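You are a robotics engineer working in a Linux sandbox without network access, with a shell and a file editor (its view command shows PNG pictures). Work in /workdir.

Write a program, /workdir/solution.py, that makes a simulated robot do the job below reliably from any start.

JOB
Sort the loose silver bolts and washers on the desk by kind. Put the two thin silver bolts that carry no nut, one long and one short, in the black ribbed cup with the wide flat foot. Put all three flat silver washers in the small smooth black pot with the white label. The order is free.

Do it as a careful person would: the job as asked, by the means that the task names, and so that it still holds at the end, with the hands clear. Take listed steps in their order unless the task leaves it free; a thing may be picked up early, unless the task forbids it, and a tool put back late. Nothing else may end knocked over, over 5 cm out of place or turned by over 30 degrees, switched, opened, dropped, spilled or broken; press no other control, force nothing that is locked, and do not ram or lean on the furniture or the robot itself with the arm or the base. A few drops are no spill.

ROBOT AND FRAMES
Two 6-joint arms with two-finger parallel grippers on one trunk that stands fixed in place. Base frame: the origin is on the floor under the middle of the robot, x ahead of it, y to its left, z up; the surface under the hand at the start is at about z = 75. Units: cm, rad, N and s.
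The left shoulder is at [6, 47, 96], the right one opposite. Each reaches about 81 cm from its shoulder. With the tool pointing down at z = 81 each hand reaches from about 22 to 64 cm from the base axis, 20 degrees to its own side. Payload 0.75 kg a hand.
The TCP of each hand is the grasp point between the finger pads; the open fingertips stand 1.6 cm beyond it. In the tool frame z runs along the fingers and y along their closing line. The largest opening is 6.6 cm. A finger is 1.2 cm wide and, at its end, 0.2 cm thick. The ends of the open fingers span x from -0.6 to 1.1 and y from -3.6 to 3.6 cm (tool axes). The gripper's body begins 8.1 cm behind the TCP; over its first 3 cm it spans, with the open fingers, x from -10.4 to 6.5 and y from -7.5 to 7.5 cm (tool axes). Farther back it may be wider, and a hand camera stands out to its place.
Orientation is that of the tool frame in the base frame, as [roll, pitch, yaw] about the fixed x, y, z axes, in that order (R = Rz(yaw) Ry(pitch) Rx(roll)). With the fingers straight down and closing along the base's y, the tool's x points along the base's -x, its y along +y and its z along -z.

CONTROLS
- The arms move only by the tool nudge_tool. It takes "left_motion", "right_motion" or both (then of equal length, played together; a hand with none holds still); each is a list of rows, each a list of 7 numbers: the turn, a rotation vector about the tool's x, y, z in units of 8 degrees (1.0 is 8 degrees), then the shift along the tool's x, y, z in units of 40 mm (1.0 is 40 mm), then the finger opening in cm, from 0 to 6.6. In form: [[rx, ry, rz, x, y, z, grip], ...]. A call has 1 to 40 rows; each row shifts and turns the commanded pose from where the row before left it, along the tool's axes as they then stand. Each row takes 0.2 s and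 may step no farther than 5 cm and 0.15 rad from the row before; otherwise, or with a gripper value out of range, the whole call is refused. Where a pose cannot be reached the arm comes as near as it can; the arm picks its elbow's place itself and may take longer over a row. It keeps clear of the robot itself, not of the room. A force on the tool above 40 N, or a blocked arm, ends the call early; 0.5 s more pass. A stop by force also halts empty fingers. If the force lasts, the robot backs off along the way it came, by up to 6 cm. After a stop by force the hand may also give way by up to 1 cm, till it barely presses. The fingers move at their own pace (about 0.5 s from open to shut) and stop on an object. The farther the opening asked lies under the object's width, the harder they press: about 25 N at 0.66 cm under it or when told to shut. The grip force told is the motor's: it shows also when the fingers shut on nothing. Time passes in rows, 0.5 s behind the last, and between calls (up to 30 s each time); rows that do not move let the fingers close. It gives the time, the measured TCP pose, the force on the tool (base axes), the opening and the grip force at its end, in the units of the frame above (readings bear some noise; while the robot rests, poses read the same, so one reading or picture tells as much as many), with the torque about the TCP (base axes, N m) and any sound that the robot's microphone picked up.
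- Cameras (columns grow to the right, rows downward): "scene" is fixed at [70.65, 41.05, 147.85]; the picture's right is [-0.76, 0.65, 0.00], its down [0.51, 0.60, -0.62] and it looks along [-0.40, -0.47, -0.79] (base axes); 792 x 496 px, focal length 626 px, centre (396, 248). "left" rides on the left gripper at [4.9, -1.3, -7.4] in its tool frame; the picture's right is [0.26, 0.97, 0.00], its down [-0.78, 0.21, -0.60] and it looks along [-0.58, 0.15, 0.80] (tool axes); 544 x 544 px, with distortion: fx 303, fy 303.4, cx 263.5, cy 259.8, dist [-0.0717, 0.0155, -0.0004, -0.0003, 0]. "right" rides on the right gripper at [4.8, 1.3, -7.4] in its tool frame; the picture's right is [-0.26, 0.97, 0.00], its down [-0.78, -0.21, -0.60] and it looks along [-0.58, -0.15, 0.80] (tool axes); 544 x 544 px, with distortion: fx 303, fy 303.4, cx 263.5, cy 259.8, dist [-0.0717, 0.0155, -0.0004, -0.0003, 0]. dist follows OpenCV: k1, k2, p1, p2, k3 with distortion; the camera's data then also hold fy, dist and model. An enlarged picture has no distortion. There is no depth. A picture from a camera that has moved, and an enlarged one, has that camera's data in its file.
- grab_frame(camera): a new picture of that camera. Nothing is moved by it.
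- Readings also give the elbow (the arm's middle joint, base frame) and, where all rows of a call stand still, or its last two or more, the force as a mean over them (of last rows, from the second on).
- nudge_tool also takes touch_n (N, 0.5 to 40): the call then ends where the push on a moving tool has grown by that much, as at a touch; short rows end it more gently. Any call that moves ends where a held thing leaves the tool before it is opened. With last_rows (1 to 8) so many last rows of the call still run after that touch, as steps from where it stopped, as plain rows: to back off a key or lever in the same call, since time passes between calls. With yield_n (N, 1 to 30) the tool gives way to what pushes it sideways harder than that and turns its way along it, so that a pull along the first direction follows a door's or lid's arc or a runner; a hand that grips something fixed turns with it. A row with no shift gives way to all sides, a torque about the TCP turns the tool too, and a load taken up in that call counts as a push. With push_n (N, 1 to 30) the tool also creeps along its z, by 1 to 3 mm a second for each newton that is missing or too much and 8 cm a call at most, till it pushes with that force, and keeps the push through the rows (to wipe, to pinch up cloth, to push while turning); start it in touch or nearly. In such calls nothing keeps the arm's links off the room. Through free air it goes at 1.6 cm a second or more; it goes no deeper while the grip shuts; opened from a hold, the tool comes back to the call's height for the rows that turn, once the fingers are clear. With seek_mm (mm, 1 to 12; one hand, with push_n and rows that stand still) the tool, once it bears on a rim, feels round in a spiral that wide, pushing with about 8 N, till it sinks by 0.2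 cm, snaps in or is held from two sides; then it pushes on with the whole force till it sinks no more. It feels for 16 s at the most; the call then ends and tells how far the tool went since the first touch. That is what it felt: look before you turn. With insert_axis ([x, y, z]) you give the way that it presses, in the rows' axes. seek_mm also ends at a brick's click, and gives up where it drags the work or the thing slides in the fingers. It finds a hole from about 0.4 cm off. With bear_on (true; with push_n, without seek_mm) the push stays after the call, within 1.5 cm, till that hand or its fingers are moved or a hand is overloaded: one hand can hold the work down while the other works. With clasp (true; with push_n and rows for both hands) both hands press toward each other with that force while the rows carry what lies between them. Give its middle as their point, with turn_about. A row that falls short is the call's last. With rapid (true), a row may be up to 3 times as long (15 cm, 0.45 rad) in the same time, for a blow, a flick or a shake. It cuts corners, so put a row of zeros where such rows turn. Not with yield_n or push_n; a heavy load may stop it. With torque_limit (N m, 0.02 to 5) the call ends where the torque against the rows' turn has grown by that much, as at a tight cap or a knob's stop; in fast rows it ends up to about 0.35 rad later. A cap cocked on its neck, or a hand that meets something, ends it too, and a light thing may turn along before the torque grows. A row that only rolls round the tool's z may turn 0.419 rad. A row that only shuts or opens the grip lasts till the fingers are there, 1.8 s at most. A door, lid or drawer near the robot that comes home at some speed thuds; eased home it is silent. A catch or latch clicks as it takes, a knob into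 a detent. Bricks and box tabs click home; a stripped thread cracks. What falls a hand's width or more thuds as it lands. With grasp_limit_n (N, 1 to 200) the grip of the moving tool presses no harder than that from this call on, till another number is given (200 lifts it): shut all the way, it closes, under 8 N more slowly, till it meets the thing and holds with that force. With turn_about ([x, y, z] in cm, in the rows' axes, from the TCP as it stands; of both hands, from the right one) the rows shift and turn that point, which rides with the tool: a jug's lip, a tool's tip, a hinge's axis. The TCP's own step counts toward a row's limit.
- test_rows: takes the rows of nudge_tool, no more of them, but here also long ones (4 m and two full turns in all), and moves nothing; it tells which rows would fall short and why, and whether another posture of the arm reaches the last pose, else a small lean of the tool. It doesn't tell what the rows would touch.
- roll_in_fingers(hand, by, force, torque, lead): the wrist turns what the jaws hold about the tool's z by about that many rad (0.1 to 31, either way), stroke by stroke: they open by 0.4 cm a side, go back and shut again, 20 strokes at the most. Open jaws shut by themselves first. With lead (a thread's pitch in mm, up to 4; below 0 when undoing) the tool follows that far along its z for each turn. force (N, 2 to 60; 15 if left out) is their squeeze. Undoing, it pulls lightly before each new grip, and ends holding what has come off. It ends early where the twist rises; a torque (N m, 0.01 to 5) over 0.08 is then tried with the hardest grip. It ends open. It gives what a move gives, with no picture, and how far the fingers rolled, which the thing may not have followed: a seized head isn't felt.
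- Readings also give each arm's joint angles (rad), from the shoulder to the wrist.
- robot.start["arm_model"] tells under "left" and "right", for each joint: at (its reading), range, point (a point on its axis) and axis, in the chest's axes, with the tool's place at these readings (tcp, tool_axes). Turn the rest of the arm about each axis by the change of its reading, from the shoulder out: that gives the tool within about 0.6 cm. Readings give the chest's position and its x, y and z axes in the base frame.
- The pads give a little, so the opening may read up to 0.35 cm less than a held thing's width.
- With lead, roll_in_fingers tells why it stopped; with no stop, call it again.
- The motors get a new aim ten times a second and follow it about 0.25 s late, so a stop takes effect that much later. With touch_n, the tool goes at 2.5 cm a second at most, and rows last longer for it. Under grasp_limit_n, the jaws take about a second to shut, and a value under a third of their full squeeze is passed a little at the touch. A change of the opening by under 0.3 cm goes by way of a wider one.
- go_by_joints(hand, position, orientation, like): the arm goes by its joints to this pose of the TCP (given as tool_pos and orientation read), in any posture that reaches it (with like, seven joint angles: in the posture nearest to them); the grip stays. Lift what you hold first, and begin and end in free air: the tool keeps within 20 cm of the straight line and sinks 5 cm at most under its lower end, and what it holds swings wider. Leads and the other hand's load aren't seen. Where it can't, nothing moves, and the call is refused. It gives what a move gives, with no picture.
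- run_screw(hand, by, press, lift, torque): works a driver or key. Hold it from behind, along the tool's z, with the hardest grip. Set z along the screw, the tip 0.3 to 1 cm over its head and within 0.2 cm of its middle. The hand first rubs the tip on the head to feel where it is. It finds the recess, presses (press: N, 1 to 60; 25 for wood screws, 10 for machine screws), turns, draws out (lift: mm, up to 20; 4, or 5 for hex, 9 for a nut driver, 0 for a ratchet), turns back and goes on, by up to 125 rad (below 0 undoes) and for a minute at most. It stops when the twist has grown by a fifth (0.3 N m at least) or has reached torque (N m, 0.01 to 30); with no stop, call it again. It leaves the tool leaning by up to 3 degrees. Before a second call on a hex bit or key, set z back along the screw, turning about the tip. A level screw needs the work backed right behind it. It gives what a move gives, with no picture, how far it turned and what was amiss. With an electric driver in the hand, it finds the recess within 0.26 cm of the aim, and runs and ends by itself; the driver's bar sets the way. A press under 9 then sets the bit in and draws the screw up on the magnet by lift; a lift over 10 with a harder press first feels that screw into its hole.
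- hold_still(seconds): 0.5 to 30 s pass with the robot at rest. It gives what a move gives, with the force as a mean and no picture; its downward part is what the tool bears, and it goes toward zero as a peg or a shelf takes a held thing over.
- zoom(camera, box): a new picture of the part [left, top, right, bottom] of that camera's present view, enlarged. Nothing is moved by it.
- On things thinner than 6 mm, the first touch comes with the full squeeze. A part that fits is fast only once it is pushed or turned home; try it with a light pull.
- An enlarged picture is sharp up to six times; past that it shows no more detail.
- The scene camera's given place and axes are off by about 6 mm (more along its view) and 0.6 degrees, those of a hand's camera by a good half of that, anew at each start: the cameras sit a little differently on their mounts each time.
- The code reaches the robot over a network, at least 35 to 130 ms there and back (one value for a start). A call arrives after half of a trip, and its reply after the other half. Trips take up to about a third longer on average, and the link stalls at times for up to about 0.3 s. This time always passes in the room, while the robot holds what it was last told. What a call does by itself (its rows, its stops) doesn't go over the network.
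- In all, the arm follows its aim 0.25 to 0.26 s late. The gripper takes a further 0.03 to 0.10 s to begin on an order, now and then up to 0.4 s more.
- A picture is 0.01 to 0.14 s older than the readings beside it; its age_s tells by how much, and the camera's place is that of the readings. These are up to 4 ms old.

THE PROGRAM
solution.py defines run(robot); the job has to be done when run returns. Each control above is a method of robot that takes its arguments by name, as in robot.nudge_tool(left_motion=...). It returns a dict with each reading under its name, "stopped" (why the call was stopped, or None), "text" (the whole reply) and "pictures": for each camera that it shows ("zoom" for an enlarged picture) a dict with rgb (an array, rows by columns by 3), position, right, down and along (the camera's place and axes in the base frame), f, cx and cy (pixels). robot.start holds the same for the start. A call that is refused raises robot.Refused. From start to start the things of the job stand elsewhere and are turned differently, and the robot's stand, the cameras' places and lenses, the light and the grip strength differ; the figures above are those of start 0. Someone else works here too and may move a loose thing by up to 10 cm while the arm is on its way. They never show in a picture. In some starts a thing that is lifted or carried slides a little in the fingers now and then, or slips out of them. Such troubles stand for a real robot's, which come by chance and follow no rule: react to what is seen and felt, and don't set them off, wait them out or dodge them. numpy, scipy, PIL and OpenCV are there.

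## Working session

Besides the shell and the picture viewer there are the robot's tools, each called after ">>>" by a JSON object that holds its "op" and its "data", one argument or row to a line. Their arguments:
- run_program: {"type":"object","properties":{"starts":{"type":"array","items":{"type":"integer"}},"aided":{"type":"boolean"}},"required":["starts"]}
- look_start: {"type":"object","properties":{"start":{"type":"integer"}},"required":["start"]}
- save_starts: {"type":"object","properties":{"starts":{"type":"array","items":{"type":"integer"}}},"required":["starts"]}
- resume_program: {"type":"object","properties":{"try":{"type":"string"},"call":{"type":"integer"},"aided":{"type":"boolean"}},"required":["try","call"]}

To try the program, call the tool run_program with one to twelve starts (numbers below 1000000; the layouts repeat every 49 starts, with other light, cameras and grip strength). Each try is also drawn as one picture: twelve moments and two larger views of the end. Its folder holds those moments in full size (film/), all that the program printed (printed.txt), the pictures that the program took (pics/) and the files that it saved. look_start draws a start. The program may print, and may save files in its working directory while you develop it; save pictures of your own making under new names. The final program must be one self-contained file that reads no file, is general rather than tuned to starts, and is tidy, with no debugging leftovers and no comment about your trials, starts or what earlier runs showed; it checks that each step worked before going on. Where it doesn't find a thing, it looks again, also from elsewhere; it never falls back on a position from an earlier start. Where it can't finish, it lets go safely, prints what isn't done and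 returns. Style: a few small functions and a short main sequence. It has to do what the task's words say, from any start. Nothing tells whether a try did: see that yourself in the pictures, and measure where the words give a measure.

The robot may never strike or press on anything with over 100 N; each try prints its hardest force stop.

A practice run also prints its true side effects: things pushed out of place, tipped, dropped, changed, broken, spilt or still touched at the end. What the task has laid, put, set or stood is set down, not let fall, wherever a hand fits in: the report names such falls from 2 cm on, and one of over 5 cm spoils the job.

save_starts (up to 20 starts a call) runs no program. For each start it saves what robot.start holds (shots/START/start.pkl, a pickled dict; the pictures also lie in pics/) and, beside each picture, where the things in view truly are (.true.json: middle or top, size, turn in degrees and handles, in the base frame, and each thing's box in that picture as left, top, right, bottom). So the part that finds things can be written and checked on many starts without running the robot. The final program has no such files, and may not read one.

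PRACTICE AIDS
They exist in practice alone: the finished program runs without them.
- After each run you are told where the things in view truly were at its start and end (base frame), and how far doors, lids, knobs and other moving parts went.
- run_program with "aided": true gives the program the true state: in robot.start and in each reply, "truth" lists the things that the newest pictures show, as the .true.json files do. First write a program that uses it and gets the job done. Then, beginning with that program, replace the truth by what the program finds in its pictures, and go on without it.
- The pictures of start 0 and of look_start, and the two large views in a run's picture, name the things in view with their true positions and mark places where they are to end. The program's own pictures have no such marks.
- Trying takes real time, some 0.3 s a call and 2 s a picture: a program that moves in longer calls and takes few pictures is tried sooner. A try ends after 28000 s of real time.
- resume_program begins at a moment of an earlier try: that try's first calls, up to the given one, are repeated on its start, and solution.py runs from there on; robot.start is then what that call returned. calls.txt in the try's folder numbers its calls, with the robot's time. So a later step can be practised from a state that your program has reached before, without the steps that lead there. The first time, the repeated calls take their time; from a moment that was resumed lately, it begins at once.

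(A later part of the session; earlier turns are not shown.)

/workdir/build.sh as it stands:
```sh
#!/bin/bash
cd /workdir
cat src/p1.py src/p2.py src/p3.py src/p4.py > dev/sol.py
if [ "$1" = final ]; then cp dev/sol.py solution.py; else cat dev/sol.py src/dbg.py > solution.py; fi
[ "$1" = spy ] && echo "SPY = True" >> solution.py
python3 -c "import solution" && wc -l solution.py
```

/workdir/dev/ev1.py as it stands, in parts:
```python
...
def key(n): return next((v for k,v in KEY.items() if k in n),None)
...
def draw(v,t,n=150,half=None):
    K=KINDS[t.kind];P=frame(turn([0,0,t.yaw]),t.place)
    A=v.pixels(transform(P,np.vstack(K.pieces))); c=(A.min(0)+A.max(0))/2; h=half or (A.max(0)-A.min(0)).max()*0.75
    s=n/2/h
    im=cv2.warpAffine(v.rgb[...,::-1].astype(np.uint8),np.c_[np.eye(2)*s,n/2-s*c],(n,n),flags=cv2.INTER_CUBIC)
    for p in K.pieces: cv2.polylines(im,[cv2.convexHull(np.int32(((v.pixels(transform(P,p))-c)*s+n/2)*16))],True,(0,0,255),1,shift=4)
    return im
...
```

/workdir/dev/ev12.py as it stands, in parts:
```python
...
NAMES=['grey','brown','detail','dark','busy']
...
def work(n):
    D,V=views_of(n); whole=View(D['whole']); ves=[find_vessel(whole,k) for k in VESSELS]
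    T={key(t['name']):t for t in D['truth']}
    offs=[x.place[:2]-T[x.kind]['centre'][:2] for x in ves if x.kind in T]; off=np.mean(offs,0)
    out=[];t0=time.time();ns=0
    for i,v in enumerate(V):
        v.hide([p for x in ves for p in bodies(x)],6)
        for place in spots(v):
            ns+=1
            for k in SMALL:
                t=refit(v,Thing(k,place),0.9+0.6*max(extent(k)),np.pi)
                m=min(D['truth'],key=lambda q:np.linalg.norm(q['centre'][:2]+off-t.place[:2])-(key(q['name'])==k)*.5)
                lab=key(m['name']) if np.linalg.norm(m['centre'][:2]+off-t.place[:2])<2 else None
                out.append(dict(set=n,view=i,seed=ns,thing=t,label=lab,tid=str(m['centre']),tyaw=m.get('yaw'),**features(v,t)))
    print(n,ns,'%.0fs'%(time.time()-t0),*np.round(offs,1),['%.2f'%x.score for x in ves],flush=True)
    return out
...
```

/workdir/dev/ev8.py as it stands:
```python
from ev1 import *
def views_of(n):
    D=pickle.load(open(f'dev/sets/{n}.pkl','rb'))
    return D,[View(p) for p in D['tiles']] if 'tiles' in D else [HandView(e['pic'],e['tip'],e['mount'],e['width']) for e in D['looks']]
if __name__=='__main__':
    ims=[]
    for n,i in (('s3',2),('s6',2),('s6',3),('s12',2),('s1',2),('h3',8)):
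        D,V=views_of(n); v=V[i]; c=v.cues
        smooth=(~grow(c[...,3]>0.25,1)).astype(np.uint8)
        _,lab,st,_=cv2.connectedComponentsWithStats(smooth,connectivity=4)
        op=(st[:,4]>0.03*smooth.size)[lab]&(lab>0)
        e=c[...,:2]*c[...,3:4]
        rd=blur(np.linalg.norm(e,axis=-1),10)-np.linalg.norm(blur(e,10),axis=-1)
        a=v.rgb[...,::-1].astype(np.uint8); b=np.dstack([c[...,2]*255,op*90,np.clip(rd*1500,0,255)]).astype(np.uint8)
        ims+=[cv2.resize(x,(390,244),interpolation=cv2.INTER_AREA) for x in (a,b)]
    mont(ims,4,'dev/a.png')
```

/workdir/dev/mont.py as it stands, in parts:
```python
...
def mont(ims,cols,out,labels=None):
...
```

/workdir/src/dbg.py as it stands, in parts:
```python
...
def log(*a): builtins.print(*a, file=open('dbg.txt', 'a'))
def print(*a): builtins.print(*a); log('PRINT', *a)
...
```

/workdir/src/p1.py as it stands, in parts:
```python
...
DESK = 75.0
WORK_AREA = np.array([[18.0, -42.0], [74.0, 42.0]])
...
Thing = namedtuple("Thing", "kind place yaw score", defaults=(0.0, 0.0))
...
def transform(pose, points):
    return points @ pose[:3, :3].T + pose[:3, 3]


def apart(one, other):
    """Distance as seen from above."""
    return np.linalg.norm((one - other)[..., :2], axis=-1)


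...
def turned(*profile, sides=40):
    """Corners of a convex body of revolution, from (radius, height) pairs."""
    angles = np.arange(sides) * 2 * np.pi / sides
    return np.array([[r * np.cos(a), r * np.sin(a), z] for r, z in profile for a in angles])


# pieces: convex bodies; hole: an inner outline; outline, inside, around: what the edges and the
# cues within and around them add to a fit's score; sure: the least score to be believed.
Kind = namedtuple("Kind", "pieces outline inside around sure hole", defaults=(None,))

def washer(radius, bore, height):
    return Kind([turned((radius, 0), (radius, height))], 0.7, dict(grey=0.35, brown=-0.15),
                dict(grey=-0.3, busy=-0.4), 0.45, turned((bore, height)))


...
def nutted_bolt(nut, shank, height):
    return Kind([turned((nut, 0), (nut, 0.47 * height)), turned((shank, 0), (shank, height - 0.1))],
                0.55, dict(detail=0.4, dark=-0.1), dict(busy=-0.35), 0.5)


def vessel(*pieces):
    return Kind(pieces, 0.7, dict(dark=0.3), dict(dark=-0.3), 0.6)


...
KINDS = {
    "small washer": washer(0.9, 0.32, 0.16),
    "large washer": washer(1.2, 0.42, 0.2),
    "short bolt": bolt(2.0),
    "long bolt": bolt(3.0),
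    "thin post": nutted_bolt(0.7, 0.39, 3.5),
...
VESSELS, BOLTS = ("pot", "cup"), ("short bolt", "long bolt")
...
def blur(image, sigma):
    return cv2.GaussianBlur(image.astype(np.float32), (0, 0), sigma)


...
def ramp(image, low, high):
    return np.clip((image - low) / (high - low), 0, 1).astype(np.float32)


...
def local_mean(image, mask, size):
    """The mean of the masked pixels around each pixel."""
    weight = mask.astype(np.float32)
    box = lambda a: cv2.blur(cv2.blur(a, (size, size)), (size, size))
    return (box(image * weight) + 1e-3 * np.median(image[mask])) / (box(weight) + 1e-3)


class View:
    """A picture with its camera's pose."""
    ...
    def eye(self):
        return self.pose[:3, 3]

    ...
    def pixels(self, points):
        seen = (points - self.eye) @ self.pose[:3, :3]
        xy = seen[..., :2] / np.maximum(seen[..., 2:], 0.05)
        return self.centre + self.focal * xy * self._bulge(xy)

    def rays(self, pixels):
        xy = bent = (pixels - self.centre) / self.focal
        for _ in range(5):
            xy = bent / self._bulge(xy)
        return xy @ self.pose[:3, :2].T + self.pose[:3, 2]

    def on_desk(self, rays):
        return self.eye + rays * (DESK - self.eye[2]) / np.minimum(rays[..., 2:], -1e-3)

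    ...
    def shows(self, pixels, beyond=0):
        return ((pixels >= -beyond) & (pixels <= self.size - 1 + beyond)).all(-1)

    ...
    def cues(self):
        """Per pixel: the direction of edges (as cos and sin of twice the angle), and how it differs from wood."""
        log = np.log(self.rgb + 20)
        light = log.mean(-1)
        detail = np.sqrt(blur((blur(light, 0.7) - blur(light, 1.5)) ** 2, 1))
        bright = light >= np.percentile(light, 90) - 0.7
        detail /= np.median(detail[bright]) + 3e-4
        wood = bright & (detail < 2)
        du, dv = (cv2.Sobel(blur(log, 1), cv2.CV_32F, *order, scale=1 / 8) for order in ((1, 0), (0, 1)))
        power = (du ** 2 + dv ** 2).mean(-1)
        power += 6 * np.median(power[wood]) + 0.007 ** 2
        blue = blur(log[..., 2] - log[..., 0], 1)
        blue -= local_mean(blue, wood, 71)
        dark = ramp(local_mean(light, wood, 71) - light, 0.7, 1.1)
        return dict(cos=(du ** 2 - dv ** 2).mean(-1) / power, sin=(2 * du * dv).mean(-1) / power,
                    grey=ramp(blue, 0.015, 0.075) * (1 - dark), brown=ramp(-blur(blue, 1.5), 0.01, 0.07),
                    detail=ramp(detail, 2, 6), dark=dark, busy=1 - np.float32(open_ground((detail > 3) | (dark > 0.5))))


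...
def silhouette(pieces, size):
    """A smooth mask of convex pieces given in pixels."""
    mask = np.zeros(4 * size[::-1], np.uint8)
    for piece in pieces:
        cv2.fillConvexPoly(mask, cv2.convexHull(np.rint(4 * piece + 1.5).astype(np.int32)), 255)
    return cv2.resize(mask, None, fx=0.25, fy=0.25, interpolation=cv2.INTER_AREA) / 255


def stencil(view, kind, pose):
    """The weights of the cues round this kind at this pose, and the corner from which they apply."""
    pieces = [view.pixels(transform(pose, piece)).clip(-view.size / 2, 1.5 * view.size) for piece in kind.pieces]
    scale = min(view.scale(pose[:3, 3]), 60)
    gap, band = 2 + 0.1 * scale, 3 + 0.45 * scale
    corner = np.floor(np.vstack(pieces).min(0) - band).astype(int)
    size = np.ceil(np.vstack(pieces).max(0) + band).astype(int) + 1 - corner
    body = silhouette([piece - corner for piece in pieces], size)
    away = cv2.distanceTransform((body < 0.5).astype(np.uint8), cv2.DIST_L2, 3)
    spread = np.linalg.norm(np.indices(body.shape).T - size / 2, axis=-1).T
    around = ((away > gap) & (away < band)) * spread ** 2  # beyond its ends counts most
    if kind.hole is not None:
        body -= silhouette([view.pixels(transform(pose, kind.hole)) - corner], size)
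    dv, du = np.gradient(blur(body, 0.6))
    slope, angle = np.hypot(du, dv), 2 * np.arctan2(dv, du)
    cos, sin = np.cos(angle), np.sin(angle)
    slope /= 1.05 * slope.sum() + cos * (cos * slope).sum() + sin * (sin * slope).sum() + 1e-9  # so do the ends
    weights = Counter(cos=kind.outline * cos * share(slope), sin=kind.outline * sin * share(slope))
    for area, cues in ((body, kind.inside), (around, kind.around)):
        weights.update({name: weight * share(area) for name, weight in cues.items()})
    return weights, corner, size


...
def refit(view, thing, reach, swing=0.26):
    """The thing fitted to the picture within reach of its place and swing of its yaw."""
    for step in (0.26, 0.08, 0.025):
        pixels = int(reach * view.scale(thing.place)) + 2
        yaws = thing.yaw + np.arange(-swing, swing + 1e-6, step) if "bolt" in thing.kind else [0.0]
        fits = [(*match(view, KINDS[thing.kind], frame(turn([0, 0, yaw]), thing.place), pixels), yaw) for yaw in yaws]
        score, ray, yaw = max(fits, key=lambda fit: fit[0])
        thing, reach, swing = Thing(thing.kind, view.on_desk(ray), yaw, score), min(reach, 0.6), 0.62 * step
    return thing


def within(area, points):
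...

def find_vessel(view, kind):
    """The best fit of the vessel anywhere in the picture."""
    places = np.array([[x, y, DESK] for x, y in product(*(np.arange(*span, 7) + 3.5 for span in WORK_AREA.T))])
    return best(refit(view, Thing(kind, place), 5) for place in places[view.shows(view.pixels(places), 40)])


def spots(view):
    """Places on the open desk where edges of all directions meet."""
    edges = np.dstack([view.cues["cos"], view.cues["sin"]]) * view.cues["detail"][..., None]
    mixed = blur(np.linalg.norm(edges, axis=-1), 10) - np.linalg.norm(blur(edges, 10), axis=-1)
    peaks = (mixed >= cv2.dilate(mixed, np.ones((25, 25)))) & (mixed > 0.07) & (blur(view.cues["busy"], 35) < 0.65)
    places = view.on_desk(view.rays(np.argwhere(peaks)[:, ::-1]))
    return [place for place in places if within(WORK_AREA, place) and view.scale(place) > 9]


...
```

View /workdir/dev/a.png

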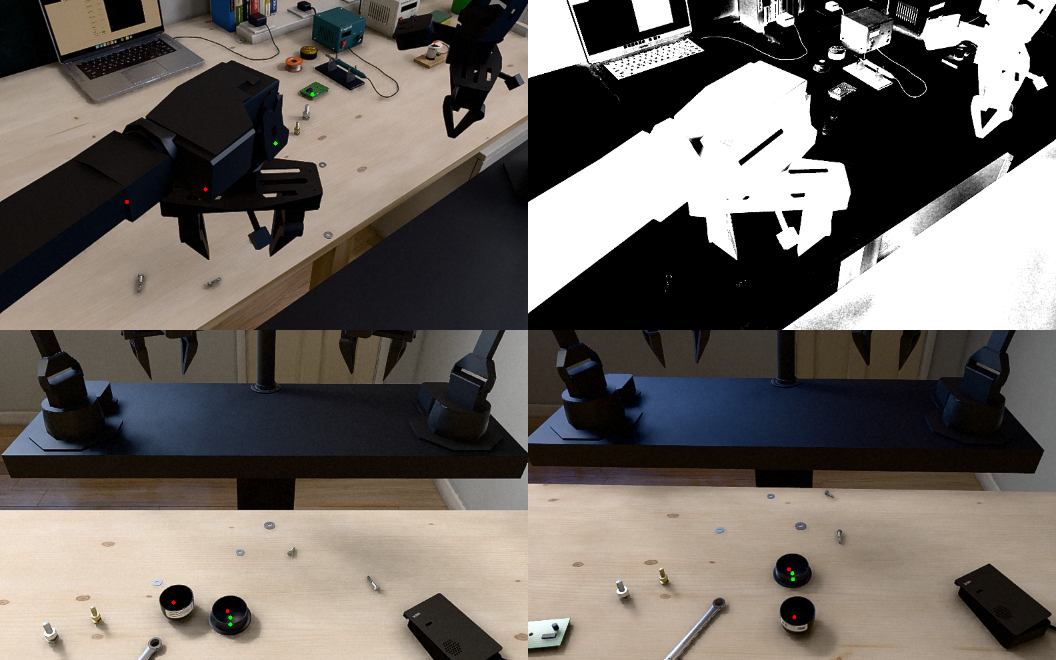

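```bash
cd /workdir && ls shots | wc -l && cat dev/cov.py | head -40; cat > dev/t.py <<'E'
from ev8 import *
import os
rows=[]
for d in sorted(os.listdir('shots'),key=int):
    S=pickle.load(open(f'shots/{d}/start.pkl','rb')); v=View(S['pictures']['scene'])
    print(d,v.eye.round(),v.on_desk(v.rays(v.centre))[:2].round(),int(v.focal[0]),end=' | ')
print()
for f in sorted(os.listdir('dev/sets')):
    if f[0]=='s' and int(f[1:-4])>48:
        v=View(pickle.load(open('dev/sets/'+f,'rb'))['whole']); print(f,v.eye.round(),v.on_desk(v.rays(v.centre))[:2].round(),int(v.focal[0]),end=' | ')
E
OMP_NUM_THREADS=1 python3 dev/t.py
```

```text
20
from ev1 import *
import json
ims=[]
for s in range(20):
    S=pickle.load(open(f'shots/{s}/start.pkl','rb')); T={}
    for c in('scene','left','right'):
        d=json.load(open(f'shots/{s}/pics/000_{c}.true.json'))
        for t in (d if isinstance(d,list) else d['things']):
            if key(t['name']): T[tuple(t['centre'])]=key(t['name'])
    v=View(S['pictures']['scene'])
    x,y=np.mgrid[12:76:.3,-45:45:.3]; P=np.dstack([x,y,x*0+75])
    im=cv2.remap(v.rgb[...,::-1].astype(np.uint8),v.pixels(P).astype(np.float32),None,1)
    line=[]
    for p,k in sorted(T.items(),key=lambda a:a[1][-3:]):
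        cv2.circle(im,(int((p[1]+45)/.3),int((p[0]-12)/.3)),8,(0,0,255) if 'bolt' in k else (255,0,0) if 'washer' in k else (0,255,255))
        if 'post' in k: continue
        l=[np.degrees(np.arcsin(np.clip((np.hypot(p[0]-6,p[1]-sy)-56.5)/21.6,0,1))) for sy in(47,-47)]
        line.append('%s %d/%d%s'%(''.join(w[0] for w in k.split()),*l,'' if v.shows(v.pixels(np.array(p)),-10) else ' OUT'))
    print(s,', '.join(line)); ims.append(im)
mont(ims,5,'dev/a.png',list(range(20)))
0 [ 71.  41. 148.] [34. -2.] 626 | 1 [ 86.  20. 151.] [26. -4.] 630 | 2 [ 90.  -7. 136.] [15.  0.] 606 | 3 [ 93. -22. 138.] [25.  7.] 568 | 4 [ 77. -32. 151.] [26.  7.] 542 | 5 [ 87. -29. 140.] [24.  7.] 629 | 6 [ 79. -12. 155.] [30.  9.] 523 | 7 [ 88. -31. 133.] [19.  2.] 614 | 8 [ 75.  33. 154.] [35. -1.] 594 | 9 [ 67. -39. 153.] [26.  5.] 591 | 10 [ 69. -43. 143.] [25. 16.] 681 | 11 [100. -22. 131.] [26. -0.] 632 | 12 [ 79. -25. 154.] [28. 10.] 654 | 13 [ 49. -67. 130.] [24. 13.] 561 | 14 [101.  -2. 134.] [23. -0.] 647 | 15 [ 78.   4. 154.] [23.  5.] 564 | 16 [ 64. -56. 133.] [28. 14.] 645 | 17 [ 91.  15. 129.] [ 16. -13.] 681 | 18 [ 70. -55. 135.] [23.  4.] 628 | 19 [ 60. -63. 132.] [22.  7.] 559 | 
s107.pkl [ 98. -14. 135.] [24.  3.] 571 | s51.pkl [ 93. -12. 182.] [17. -1.] 681 | s52.pkl [ 84.  18. 153.] [24.  4.] 565 | s55.pkl [ 81. -27. 149.] [30.  5.] 567 | s57.pkl [-10.  36. 144.] [ 53. -12.] 681 | s59.pkl [100.   5. 133.] [25.  4.] 620 | s61.pkl [107. -41. 173.] [25. 10.] 681 | s64.pkl [ 90. -27. 131.] [21.  9.] 611 | s65.pkl [ 83. -74. 159.] [26. 14.] 681 | s67.pkl [ 58. -45. 152.] [26.  2.] 588 | s68.pkl [ 65.  25. 155.] [21. -3.] 633 | 
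```

>>> {"op": "save_starts", "data": {
  "starts": [147,148,149,150,151,152,153,154,155,156,157,158,159,160,161,162,163,164,165,166]
}}

```text
shots/147: start.pkl, pics/000_scene.true.json, pics/000_right.true.json, pics/000_left.true.json
shots/148: start.pkl, pics/000_scene.true.json, pics/000_right.true.json, pics/000_left.true.json
shots/149: start.pkl, pics/000_scene.true.json, pics/000_right.true.json, pics/000_left.true.json
shots/150: start.pkl, pics/000_scene.true.json, pics/000_right.true.json, pics/000_left.true.json
shots/151: start.pkl, pics/000_scene.true.json, pics/000_right.true.json, pics/000_left.true.json
shots/152: start.pkl, pics/000_scene.true.json, pics/000_right.true.json, pics/000_left.true.json
shots/153: start.pkl, pics/000_scene.true.json, pics/000_right.true.json, pics/000_left.true.json
shots/154: start.pkl, pics/000_scene.true.json, pics/000_right.true.json, pics/000_left.true.json
shots/155: start.pkl, pics/000_scene.true.json, pics/000_right.true.json, pics/000_left.true.json
shots/156: start.pkl, pics/000_scene.true.json, pics/000_right.true.json, pics/000_left.true.json
shots/157: start.pkl, pics/000_scene.true.json, pics/000_right.true.json, pics/000_left.true.json
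shots/158: start.pkl, pics/000_scene.true.json, pics/000_right.true.json, pics/000_left.true.json
shots/159: start.pkl, pics/000_scene.true.json, pics/000_right.true.json, pics/000_left.true.json
shots/160: start.pkl, pics/000_scene.true.json, pics/000_right.true.json, pics/000_left.true.json
shots/161: start.pkl, pics/000_scene.true.json, pics/000_right.true.json, pics/000_left.true.json
shots/162: start.pkl, pics/000_scene.true.json, pics/000_right.true.json, pics/000_left.true.json
shots/163: start.pkl, pics/000_scene.true.json, pics/000_right.true.json, pics/000_left.true.json
shots/164: start.pkl, pics/000_scene.true.json, pics/000_right.true.json, pics/000_left.true.json
shots/165: start.pkl, pics/000_scene.true.json, pics/000_right.true.json, pics/000_left.true.json
shots/166: start.pkl, pics/000_scene.true.json, pics/000_right.true.json, pics/000_left.true.json
```

>>> {"op": "save_starts", "data": {
  "starts": [196,197,198,199,200,201,202,203,204,205,206,207,208,209,210,211,212,213,214,215]
}}

```text
shots/196: start.pkl, pics/000_scene.true.json, pics/000_right.true.json, pics/000_left.true.json
shots/197: start.pkl, pics/000_scene.true.json, pics/000_right.true.json, pics/000_left.true.json
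shots/198: start.pkl, pics/000_scene.true.json, pics/000_right.true.json, pics/000_left.true.json
shots/199: start.pkl, pics/000_scene.true.json, pics/000_right.true.json, pics/000_left.true.json
shots/200: start.pkl, pics/000_scene.true.json, pics/000_right.true.json, pics/000_left.true.json
shots/201: start.pkl, pics/000_scene.true.json, pics/000_right.true.json, pics/000_left.true.json
shots/202: start.pkl, pics/000_scene.true.json, pics/000_right.true.json, pics/000_left.true.json
shots/203: start.pkl, pics/000_scene.true.json, pics/000_right.true.json, pics/000_left.true.json
shots/204: start.pkl, pics/000_scene.true.json, pics/000_right.true.json, pics/000_left.true.json
shots/205: start.pkl, pics/000_scene.true.json, pics/000_right.true.json, pics/000_left.true.json
shots/206: start.pkl, pics/000_scene.true.json, pics/000_right.true.json, pics/000_left.true.json
shots/207: start.pkl, pics/000_scene.true.json, pics/000_right.true.json, pics/000_left.true.json
shots/208: start.pkl, pics/000_scene.true.json, pics/000_right.true.json, pics/000_left.true.json
shots/209: start.pkl, pics/000_scene.true.json, pics/000_right.true.json, pics/000_left.true.json
shots/210: start.pkl, pics/000_scene.true.json, pics/000_right.true.json, pics/000_left.true.json
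shots/211: start.pkl, pics/000_scene.true.json, pics/000_right.true.json, pics/000_left.true.json
shots/212: start.pkl, pics/000_scene.true.json, pics/000_right.true.json, pics/000_left.true.json
shots/213: start.pkl, pics/000_scene.true.json, pics/000_right.true.json, pics/000_left.true.json
shots/214: start.pkl, pics/000_scene.true.json, pics/000_right.true.json, pics/000_left.true.json
shots/215: start.pkl, pics/000_scene.true.json, pics/000_right.true.json, pics/000_left.true.json
```

```bash
cd /workdir && cat > dev/t.py <<'E'
from ev8 import *
import os
ims=[];lab=[]
for d in sorted(os.listdir('shots'),key=int)[20:]:
    S=pickle.load(open(f'shots/{d}/start.pkl','rb')); v=View(S['pictures']['scene'])
    print(d,*v.eye.round().astype(int),int(v.focal[0]),end=' | ')
    ims.append(cv2.resize(v.rgb[...,::-1].astype(np.uint8),(198,124),interpolation=cv2.INTER_AREA)); lab.append(d)
mont(ims,8,'dev/a.png',lab)
E
OMP_NUM_THREADS=1 python3 dev/t.py
```

```text
147 87 -38 138 618 | 148 89 8 151 597 | 149 82 -38 133 649 | 150 92 -3 145 538 | 151 59 -50 147 543 | 152 100 3 134 628 | 153 99 -12 132 600 | 154 86 1 145 657 | 155 99 -16 137 662 | 156 85 -10 151 528 | 157 60 -42 148 667 | 158 -5 -38 148 681 | 159 98 -37 183 681 | 160 60 -63 130 575 | 161 76 -30 152 564 | 162 93 21 134 653 | 163 88 -24 142 609 | 164 76 -33 146 605 | 165 -18 -43 141 681 | 166 67 21 156 637 | 196 81 17 154 596 | 197 94 -36 133 595 | 198 70 32 144 612 | 199 84 -21 148 538 | 200 111 -61 149 681 | 201 74 -48 135 648 | 202 76 -20 156 530 | 203 99 13 179 681 | 204 26 68 132 610 | 205 54 52 148 631 | 206 93 -31 130 679 | 207 92 -39 131 620 | 208 100 -20 187 681 | 209 92 16 134 607 | 210 42 -69 131 654 | 211 86 28 142 653 | 212 91 -2 145 563 | 213 73 -26 151 622 | 214 77 -38 144 587 | 215 75 9 153 666 |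 
```

View /workdir/dev/a.png

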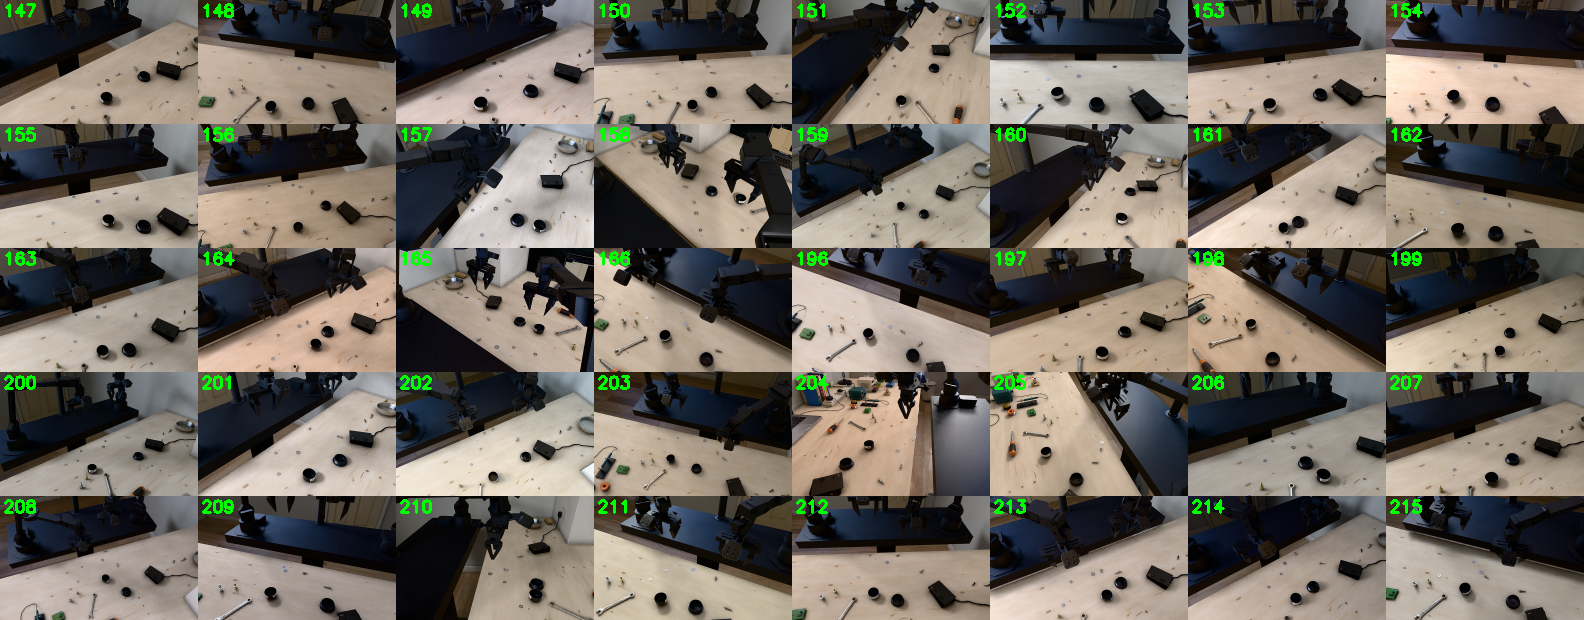

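```bash
cd /workdir && python3 - <<'E'
s=open('src/p1.py').read()
a=s.index('def find_vessel('); b=s.index('def spots(')
s=s[:a]+'''def find_vessels(view):
    """Fits of both vessels all over the picture."""
    places = np.array([[x, y, DESK] for x, y in product(*(np.arange(*span, 7) + 3.5 for span in WORK_AREA.T))])
    for kind, place in product(VESSELS, places[view.shows(view.pixels(places), 40)]):
        yield refit(view, Thing(kind, place), 5)


'''+s[b:]
s=s.replace('''        thing, reach, swing = Thing(thing.kind, view.on_desk(ray), yaw, score), min(reach, 0.6), 0.62 * step
''','''        thing, reach, swing = Thing(thing.kind, view.on_desk(ray), yaw, score), min(reach, 0.6), 0.62 * step
        if score < 0.2:
            break
''')
open('src/p1.py','w').write(s)
E
cat > dev/ev13.py <<'E'
from ev8 import *
import os, json
def both(v):
    out={}; rest=[]
    for t in sorted(find_vessels(v),key=margin,reverse=True):
        if t.kind not in out and all(apart(t.place,o.place)>4 for o in out.values()): out[t.kind]=t
        elif not (t.kind in out and apart(t.place,out[t.kind].place)<4): rest.append(t)
    return out,rest
def work(d):
    S=pickle.load(open(f'shots/{d}/start.pkl','rb')); v=View(S['pictures']['scene'])
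    J=json.load(open(f'shots/{d}/pics/000_scene.true.json')); T={key(t['name']):np.array(t['centre']) for t in (J if isinstance(J,list) else J['things'])}
    t0=time.time(); out,rest=both(v)
    far=[t for t in rest if all(apart(t.place,o.place)>4 for o in out.values())]
    on=[max([t.score for t in rest if t.kind!=k and apart(t.place,out[k].place)<4]+[0]) for k in VESSELS]
    return [int(d)]+[out[k].score for k in VESSELS]+[apart(out[k].place,T[k]) if k in T else -1 for k in VESSELS]+on+[far[0].score,time.time()-t0]
if __name__=='__main__':
    from multiprocessing import Pool
    cv2.setNumThreads(1)
    R=np.array(Pool(2).map(work,sorted(os.listdir('shots'),key=int),1))
    print('id pot cup dpot dcup cup-on-pot pot-on-cup far t'); print(np.percentile(R,[0,10,50,90,100],axis=0))
    print(R[(R[:,1]<0.72)|(R[:,2]<0.8)|(R[:,3:5].max(1)>3)|(R[:,5]>R[:,1]-0.08)|(R[:,6]>R[:,2]-0.08)|(R[:,7]>0.55)])
E
./build.sh && OMP_NUM_THREADS=1 timeout 570 python3 dev/ev13.py
```

```text
1032 solution.py
id pot cup dpot dcup cup-on-pot pot-on-cup far t
[[  0.     0.71   0.79   0.08   0.1    0.59   0.63   0.36   0.65]
 [  5.9    0.77   0.92   0.32   0.3    0.67   0.71   0.38   0.7 ]
 [156.5    0.84   0.94   0.64   0.7    0.72   0.76   0.46   0.91]
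 [209.1    0.9    0.96   1.45   1.47   0.76   0.8    0.53   1.02]
 [215.     0.93   0.97   1.95   2.55   0.77   0.82   0.74   1.15]]
[[  0.     0.77   0.97   0.89   0.81   0.69   0.68   0.57   0.83]
 [  1.     0.78   0.96   0.47   0.49   0.76   0.78   0.45   0.92]
 [  2.     0.73   0.93   1.78   1.21   0.69   0.73   0.4    0.9 ]
 [  3.     0.82   0.95   1.05   1.33   0.77   0.73   0.48   0.96]
 [  4.     0.77   0.95   0.58   0.1    0.77   0.74   0.47   0.76]
 [  8.     0.84   0.96   1.7    1.6    0.75   0.74   0.55   0.88]
 [ 14.     0.76   0.83   1.07   0.54   0.59   0.8    0.38   1.01]
 [154.     0.82   0.96   0.37   0.3    0.75   0.77   0.38   1.02]
 [155.     0.8    0.94   0.66   0.87   0.76   0.77   0.46   1.14]
 [200.     0.81   0.93   1.57   1.46   0.73   0.76   0.45   0.84]
 [204.     0.86   0.95   0.4    0.42   0.65   0.76   0.65   0.94]
 [205.     0.78   0.95   0.58   0.51   0.69   0.77   0.74   0.88]
 [206.     0.83   0.93   0.69   0.71   0.77   0.76   0.49   1.08]
 [207.     0.84   0.92   1.02   1.01   0.77   0.74   0.48   0.93]
 [209.     0.71   0.96   0.38   0.23   0.67   0.72   0.42   0.76]
 [210.     0.84   0.79   0.38   0.22   0.67   0.63   0.48   0.93]
 [212.     0.76   0.95   1.     0.86   0.68   0.74   0.42   0.97]]
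```

```bash
cd /workdir && cat > dev/t.py <<'E'
from ev13 import *
ims=[];lab=[]
for d in (205,204,0,209,2,210):
    v=View(pickle.load(open(f'shots/{d}/start.pkl','rb'))['pictures']['scene']); out,rest=both(v)
    far=[t for t in rest if all(apart(t.place,o.place)>4 for o in out.values())]
    for t in [out['pot'],out['cup'],far[0]]: ims.append(draw(v,t,130)); lab.append('%d %.2f'%(d,t.score))
    print(d,far[0])
mont(ims,9,'dev/a.png',lab)
E
OMP_NUM_THREADS=1 python3 dev/t.py
```

```text
205 Thing(kind='pot', place=array([ 62.35, -41.22,  75.  ]), yaw=0.0, score=0.7361326217651367)
204 Thing(kind='cup', place=array([ 67.92, -40.42,  75.  ]), yaw=0.0, score=0.6497668623924255)
0 Thing(kind='cup', place=array([ 67.09, -39.93,  75.  ]), yaw=0.0, score=0.5679351687431335)
209 Thing(kind='pot', place=array([13.86, -8.2 , 75.  ]), yaw=0.0, score=0.4241200089454651)
2 Thing(kind='pot', place=array([ 15.14, -12.78,  75.  ]), yaw=0.0, score=0.403950959444046)
210 Thing(kind='pot', place=array([64.86, 26.22, 75.  ]), yaw=0.0, score=0.48365795612335205)
```

View /workdir/dev/a.png

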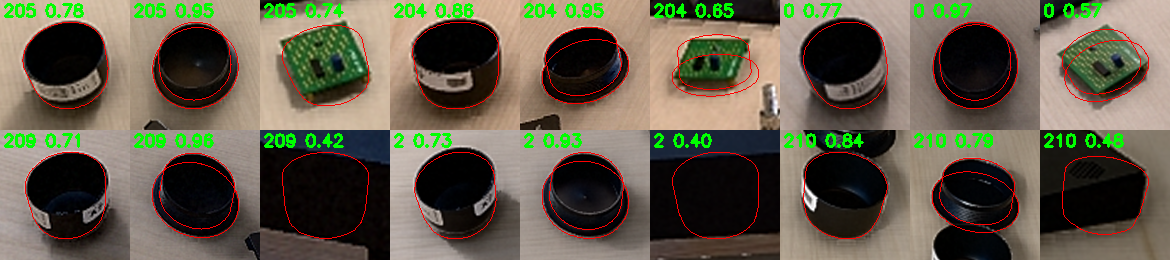

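```bash
cd /workdir && python3 - <<'E'
s=open('src/p1.py').read()
s=s.replace('''        blue = blur(log[..., 2] - log[..., 0], 1)
        blue -= local_mean(blue, wood, 71)
        dark = ramp(local_mean(light, wood, 71) - light, 0.7, 1.1)
''','''        hues = [blur(log @ np.float32(mix), 1) for mix in ((-1, 0, 1), (-0.2, 0.4, -0.2))]
        light, blue, green = (image - local_mean(image, wood, 71) for image in [light] + hues)
        dark, tint = ramp(-light, 0.7, 1.1), ramp(np.maximum(-blur(blue, 1.5), blur(green, 1.5)), 0.01, 0.07)
''').replace("brown=ramp(-blur(blue, 1.5), 0.01, 0.07),","tint=tint,").replace("brown=","tint=")
s=s.replace("dict(dark=0.3), dict(dark=-0.3), 0.6)","dict(dark=0.3, tint=-0.4), dict(dark=-0.3), 0.6)")
open('src/p1.py','w').write(s)
E
sed -i "s/'brown'/'tint'/; s/ves=\[find_vessel(whole,k) for k in VESSELS\]/ves=[t for t in both(whole)[0].values() if margin(t)>0]/; s/^from ev8 import/from ev13 import/; s/off=np.mean(offs,0)/off=np.mean(offs or [[0,0]],0)/; s/    print(n,ns.*/    print(n,ns,'%.0fs'%(time.time()-t0),end='; ',flush=True)/" dev/ev12.py
./build.sh && OMP_NUM_THREADS=1 timeout 570 python3 dev/ev13.py | head -6;  OMP_NUM_THREADS=1 timeout 500 python3 dev/ev12.py
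```

```text
1032 solution.py
id pot cup dpot dcup cup-on-pot pot-on-cup far t
[[  0.     0.64   0.75   0.14   0.19   0.49   0.55   0.15   0.59]
 [  5.9    0.71   0.82   0.32   0.3    0.55   0.64   0.31   0.73]
 [156.5    0.78   0.92   0.66   0.72   0.63   0.75   0.42   0.92]
 [209.1    0.85   0.95   1.44   1.47   0.69   0.79   0.48   1.13]
 [215.     0.87   0.97   1.95   2.55   0.72   0.8    0.53   1.25]]
h3 36 17s; h5 42 20s; h8 34 14s; h6 38 18s; s0 47 24s; s1 47 27s; s107 57 30s; s11 46 25s; s13 27 17s; s12 36 24s; s14 33 26s; s17 33 25s; s2 44 26s; s3 48 24s; s4 52 23s; s5 44 23s; s51 43 19s; s52 40 20s; s55 49 22s; s57 53 20s; s59 40 21s; s6 49 24s; s61 44 17s; s64 45 23s; s65 41 16s; s67 33 17s; s68 41 23s; s7 40 20s; s8 54 26s; s9 33 16s; 
```

```bash
cd /workdir && cat > dev/ev11.py <<'E'
from ev12 import *
from scipy.optimize import minimize
R=pickle.load(open('dev/feat.pkl','rb'))
R=[r for r in R if r['ok']]
def split(fam):
    A=[r for r in R if fam in r['thing'].kind and not (r['label'] and fam in r['label'] and r['label']!=r['thing'].kind)]
    pos={}
    for r in A:
        if r['label']==r['thing'].kind:
            k=(r['set'],r['view'],r['tid'])
            if k not in pos or pos[k]['thing'].score<r['thing'].score: pos[k]=r
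    return list(pos.values()),[r for r in A if r['label']!=r['thing'].kind]
def fit(fam,names,lam=0.003):
    pos,neg=split(fam)
    P=np.array([[r[n] for n in names]+[1] for r in pos]);N=np.array([[r[n] for n in names]+[1] for r in neg])
    f=lambda w:np.logaddexp(0,-P@w).sum()+np.logaddexp(0,N@w).sum()+lam*10*(w[:-1]**2).sum()
    o=minimize(f,np.zeros(len(names)+1)); w=o.x
    print(fam,len(P),len(N),'loss %.1f'%o.fun,dict(zip(names+['1'],w.round(1).tolist())));print('   ',np.sort(P@w)[:8],np.sort(N@w)[::-1][:8])
ims=[];lab=[]
for fam in ('washer','bolt','post'):
    fit(fam,['out']+NAMES+['a'+n for n in NAMES])
    pos,neg=split(fam); S=lambda r:r['thing'].score
    pos.sort(key=S); neg.sort(key=S,reverse=True); u=[]
    for r in neg:
        if all(r['set']!=q['set'] or apart(r['thing'].place,q['thing'].place)>2 for q in u): u.append(r)
        if len(u)>10: break
    print('   now',np.array([S(r) for r in pos[:10]]),np.array([S(r) for r in u]),'median %.2f'%S(pos[len(pos)//2]))
    for r in pos[:4]+u[:6]: ims.append(draw(views_of(r['set'])[1][r['view']],r['thing'],130)); lab.append('%s %.2f'%(r['set'],S(r)))
mont(ims,10,'dev/a.png',lab)
E
OMP_NUM_THREADS=1 python3 dev/ev11.py
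```

```text
washer 117 1737 loss 15.3 {'out': 12.2, 'grey': 6.7, 'tint': -3.9, 'detail': -1.8, 'dark': 0.9, 'busy': 1.0, 'agrey': -4.7, 'atint': 1.9, 'adetail': -3.6, 'adark': -0.4, 'abusy': -5.8, '1': -9.6}
    [0.39 1.03 1.35 1.54 1.55 1.6  1.63 1.64] [-0.94 -0.94 -1.39 -1.4  -1.4  -1.46 -2.73 -2.99]
   now [0.59 0.59 0.6  0.61 0.63 0.64 0.65 0.65 0.65 0.66] [0.53 0.52 0.51 0.43 0.42 0.4  0.38 0.36 0.36 0.36 0.35] median 0.84
bolt 65 1763 loss 47.2 {'out': 10.9, 'grey': -4.2, 'tint': -6.0, 'detail': 12.4, 'dark': -6.7, 'busy': 5.3, 'agrey': -6.6, 'atint': 4.2, 'adetail': -7.3, 'adark': -2.6, 'abusy': -4.4, '1': -17.0}
    [-2.47 -1.6  -0.88 -0.53 -0.51 -0.24  0.22  0.46] [ 1.31  0.91  0.65 -0.34 -0.77 -0.9  -0.98 -1.01]
   now [0.49 0.52 0.53 0.56 0.57 0.58 0.58 0.59 0.61 0.61] [0.79 0.79 0.63 0.62 0.59 0.57 0.57 0.56 0.56 0.55 0.55] median 0.71
post 27 1874 loss 48.8 {'out': 8.0, 'grey': -0.6, 'tint': 2.2, 'detail': 5.8, 'dark': -1.2, 'busy': 3.9, 'agrey': -1.4, 'atint': 0.5, 'adetail': -2.2, 'adark': 0.3, 'abusy': -5.5, '1': -15.5}
    [-3.13 -2.81 -2.53 -2.28 -1.51 -1.18 -0.65 -0.65] [ 0.32  0.32  0.09  0.02 -0.07 -0.1  -0.1  -0.1 ]
   now [0.58 0.58 0.6  0.61 0.62 0.62 0.62 0.64 0.64 0.65] [0.71 0.69 0.68 0.67 0.67 0.67 0.66 0.64 0.64 0.64 0.62] median 0.67
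```

View /workdir/dev/a.png

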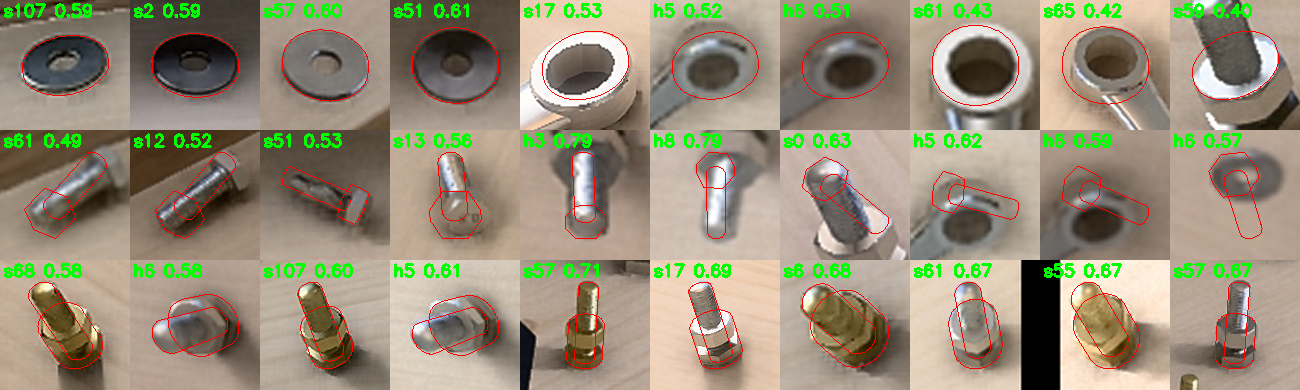

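```bash
cd /workdir && python3 - <<'E'
s=open('src/p1.py').read()
s=s.replace('''0.55, dict(detail=0.5, tint=-0.35, dark=-0.1),
                dict(grey=-0.5, busy=-0.35), 0.5)''','''0.8,
                dict(detail=0.2, busy=0.15, tint=-0.3, dark=-0.25), dict(grey=-0.4, detail=-0.2, busy=-0.15), 0.55)''')
s=s.replace("0.55, dict(detail=0.4, dark=-0.1), dict(busy=-0.35), 0.5)","0.7, dict(detail=0.2, busy=0.2, dark=-0.1), dict(busy=-0.35), 0.5)")
s=s.replace('''    if kind.hole is not None:
        body -= silhouette([view.pixels(transform(pose, kind.hole)) - corner], size)
    dv, du = np.gradient(blur(body, 0.6))
''','''    holes = silhouette([view.pixels(transform(pose, hole)) - corner for hole in kind.holes], size)
    dv, du = np.gradient(blur(body - 1.6 * holes, 0.6))
''').replace("((body, kind.inside)","((body - holes, kind.inside)").replace('sure hole", defaults=(None,))','sure holes", defaults=[()])').replace("0.45, turned((bore, height)))","0.5, [turned((bore, height))])").replace("hole: an inner outline","holes: inner outlines")
s=s.replace("0.7, dict(grey=0.35, tint=-0.15),\n                dict(grey=-0.3, busy=-0.4)","0.8, dict(grey=0.3, tint=-0.15),\n                dict(grey=-0.3, detail=-0.2, busy=-0.25)")
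open('src/p1.py','w').write(s)
E
./build.sh && OMP_NUM_THREADS=1 timeout 540 python3 dev/ev12.py >/dev/null; OMP_NUM_THREADS=1 python3 dev/ev11.py
```

```text
1031 solution.py
washer 117 1739 loss 16.2 {'out': 11.9, 'grey': 7.3, 'tint': -4.0, 'detail': -2.1, 'dark': 1.7, 'busy': 1.2, 'agrey': -4.9, 'atint': 2.2, 'adetail': -3.3, 'adark': -0.5, 'abusy': -5.8, '1': -9.7}
    [0.17 0.9  1.21 1.24 1.36 1.44 1.6  1.62] [-0.87 -1.03 -1.03 -1.11 -1.44 -1.44 -2.37 -2.52]
   now [0.58 0.59 0.59 0.6  0.61 0.62 0.62 0.62 0.66 0.66] [0.55 0.54 0.51 0.47 0.41 0.4  0.38 0.37 0.37 0.36 0.36] median 0.85
bolt 65 1766 loss 46.6 {'out': 9.8, 'grey': -4.2, 'tint': -6.0, 'detail': 13.1, 'dark': -6.5, 'busy': 4.9, 'agrey': -6.6, 'atint': 3.9, 'adetail': -7.1, 'adark': -2.3, 'abusy': -4.7, '1': -16.6}
    [-3.03 -1.62 -0.43 -0.33 -0.27 -0.16  0.1   0.23] [ 1.15  0.8   0.62 -0.13 -0.62 -0.86 -0.86 -1.09]
   now [0.46 0.48 0.5  0.54 0.56 0.56 0.57 0.58 0.59 0.6 ] [0.83 0.79 0.63 0.61 0.58 0.57 0.57 0.55 0.54 0.54 0.53] median 0.70
post 27 1870 loss 49.1 {'out': 8.0, 'grey': -0.6, 'tint': 2.1, 'detail': 6.0, 'dark': -1.2, 'busy': 3.8, 'agrey': -1.4, 'atint': 0.3, 'adetail': -2.1, 'adark': 0.3, 'abusy': -5.4, '1': -15.5}
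    [-3.14 -2.8  -2.53 -2.29 -1.51 -1.19 -0.73 -0.65] [ 0.33  0.33  0.09  0.01 -0.07 -0.18 -0.18 -0.18]
   now [0.66 0.7  0.7  0.71 0.72 0.72 0.72 0.73 0.75 0.75] [0.83 0.81 0.8  0.78 0.78 0.77 0.77 0.75 0.74 0.73 0.72] median 0.77
```

View /workdir/dev/a.png

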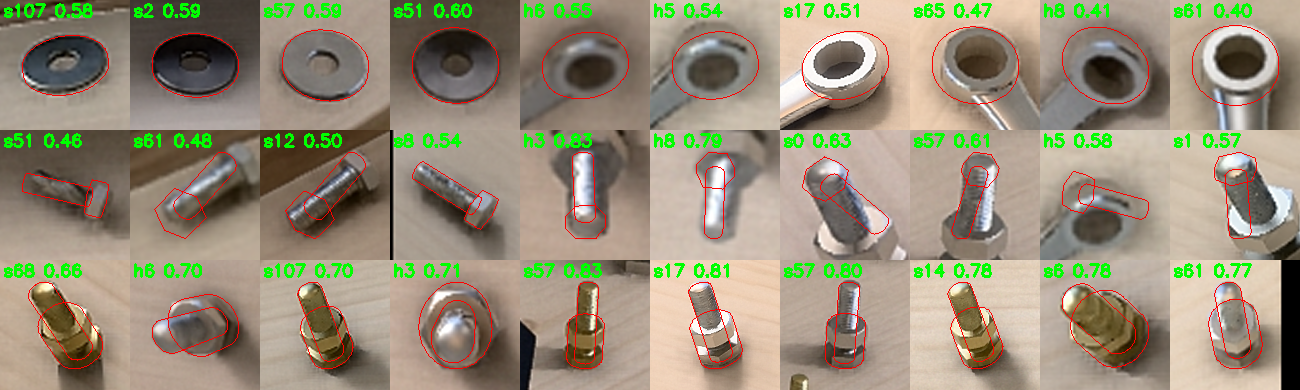

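```bash
cd /workdir && cat > dev/t.py <<'E'
from ev12 import *
R=[r for r in pickle.load(open('dev/feat.pkl','rb')) if r['ok'] and r['thing'].kind=='large washer' and not r['label'] and r['thing'].score>0.395]
V=[(views_of(r['set'])[1][r['view']],r['thing']) for r in R]
print([r['set'] for r in R]); res=[]
for p in product((1.0,1.1,1.2),(0.6,0.68,0.75),(0.6,0.8,1.0)):
    KINDS['ring']=washer(*p); s=[refit(v,t._replace(kind='ring'),1.5).score for v,t in V]; res.append((np.mean(s),p,np.array(s)))
for r in sorted(res,key=lambda r:-r[0])[:4]: print(r)
E
OMP_NUM_THREADS=1 python3 dev/t.py
```

```text
['h5', 'h6', 'h8', 's17', 's17', 's61', 's65']
(np.float64(0.6729521836553302), (1.0, 0.75, 0.6), array([0.65, 0.66, 0.62, 0.64, 0.64, 0.75, 0.74]))
(np.float64(0.6658684015274048), (1.0, 0.68, 0.6), array([0.67, 0.68, 0.6 , 0.64, 0.64, 0.74, 0.7 ]))
(np.float64(0.6478859101022992), (1.0, 0.75, 0.8), array([0.65, 0.66, 0.57, 0.64, 0.64, 0.69, 0.68]))
(np.float64(0.6440245338848659), (1.0, 0.68, 0.8), array([0.66, 0.67, 0.56, 0.64, 0.64, 0.68, 0.65]))
```

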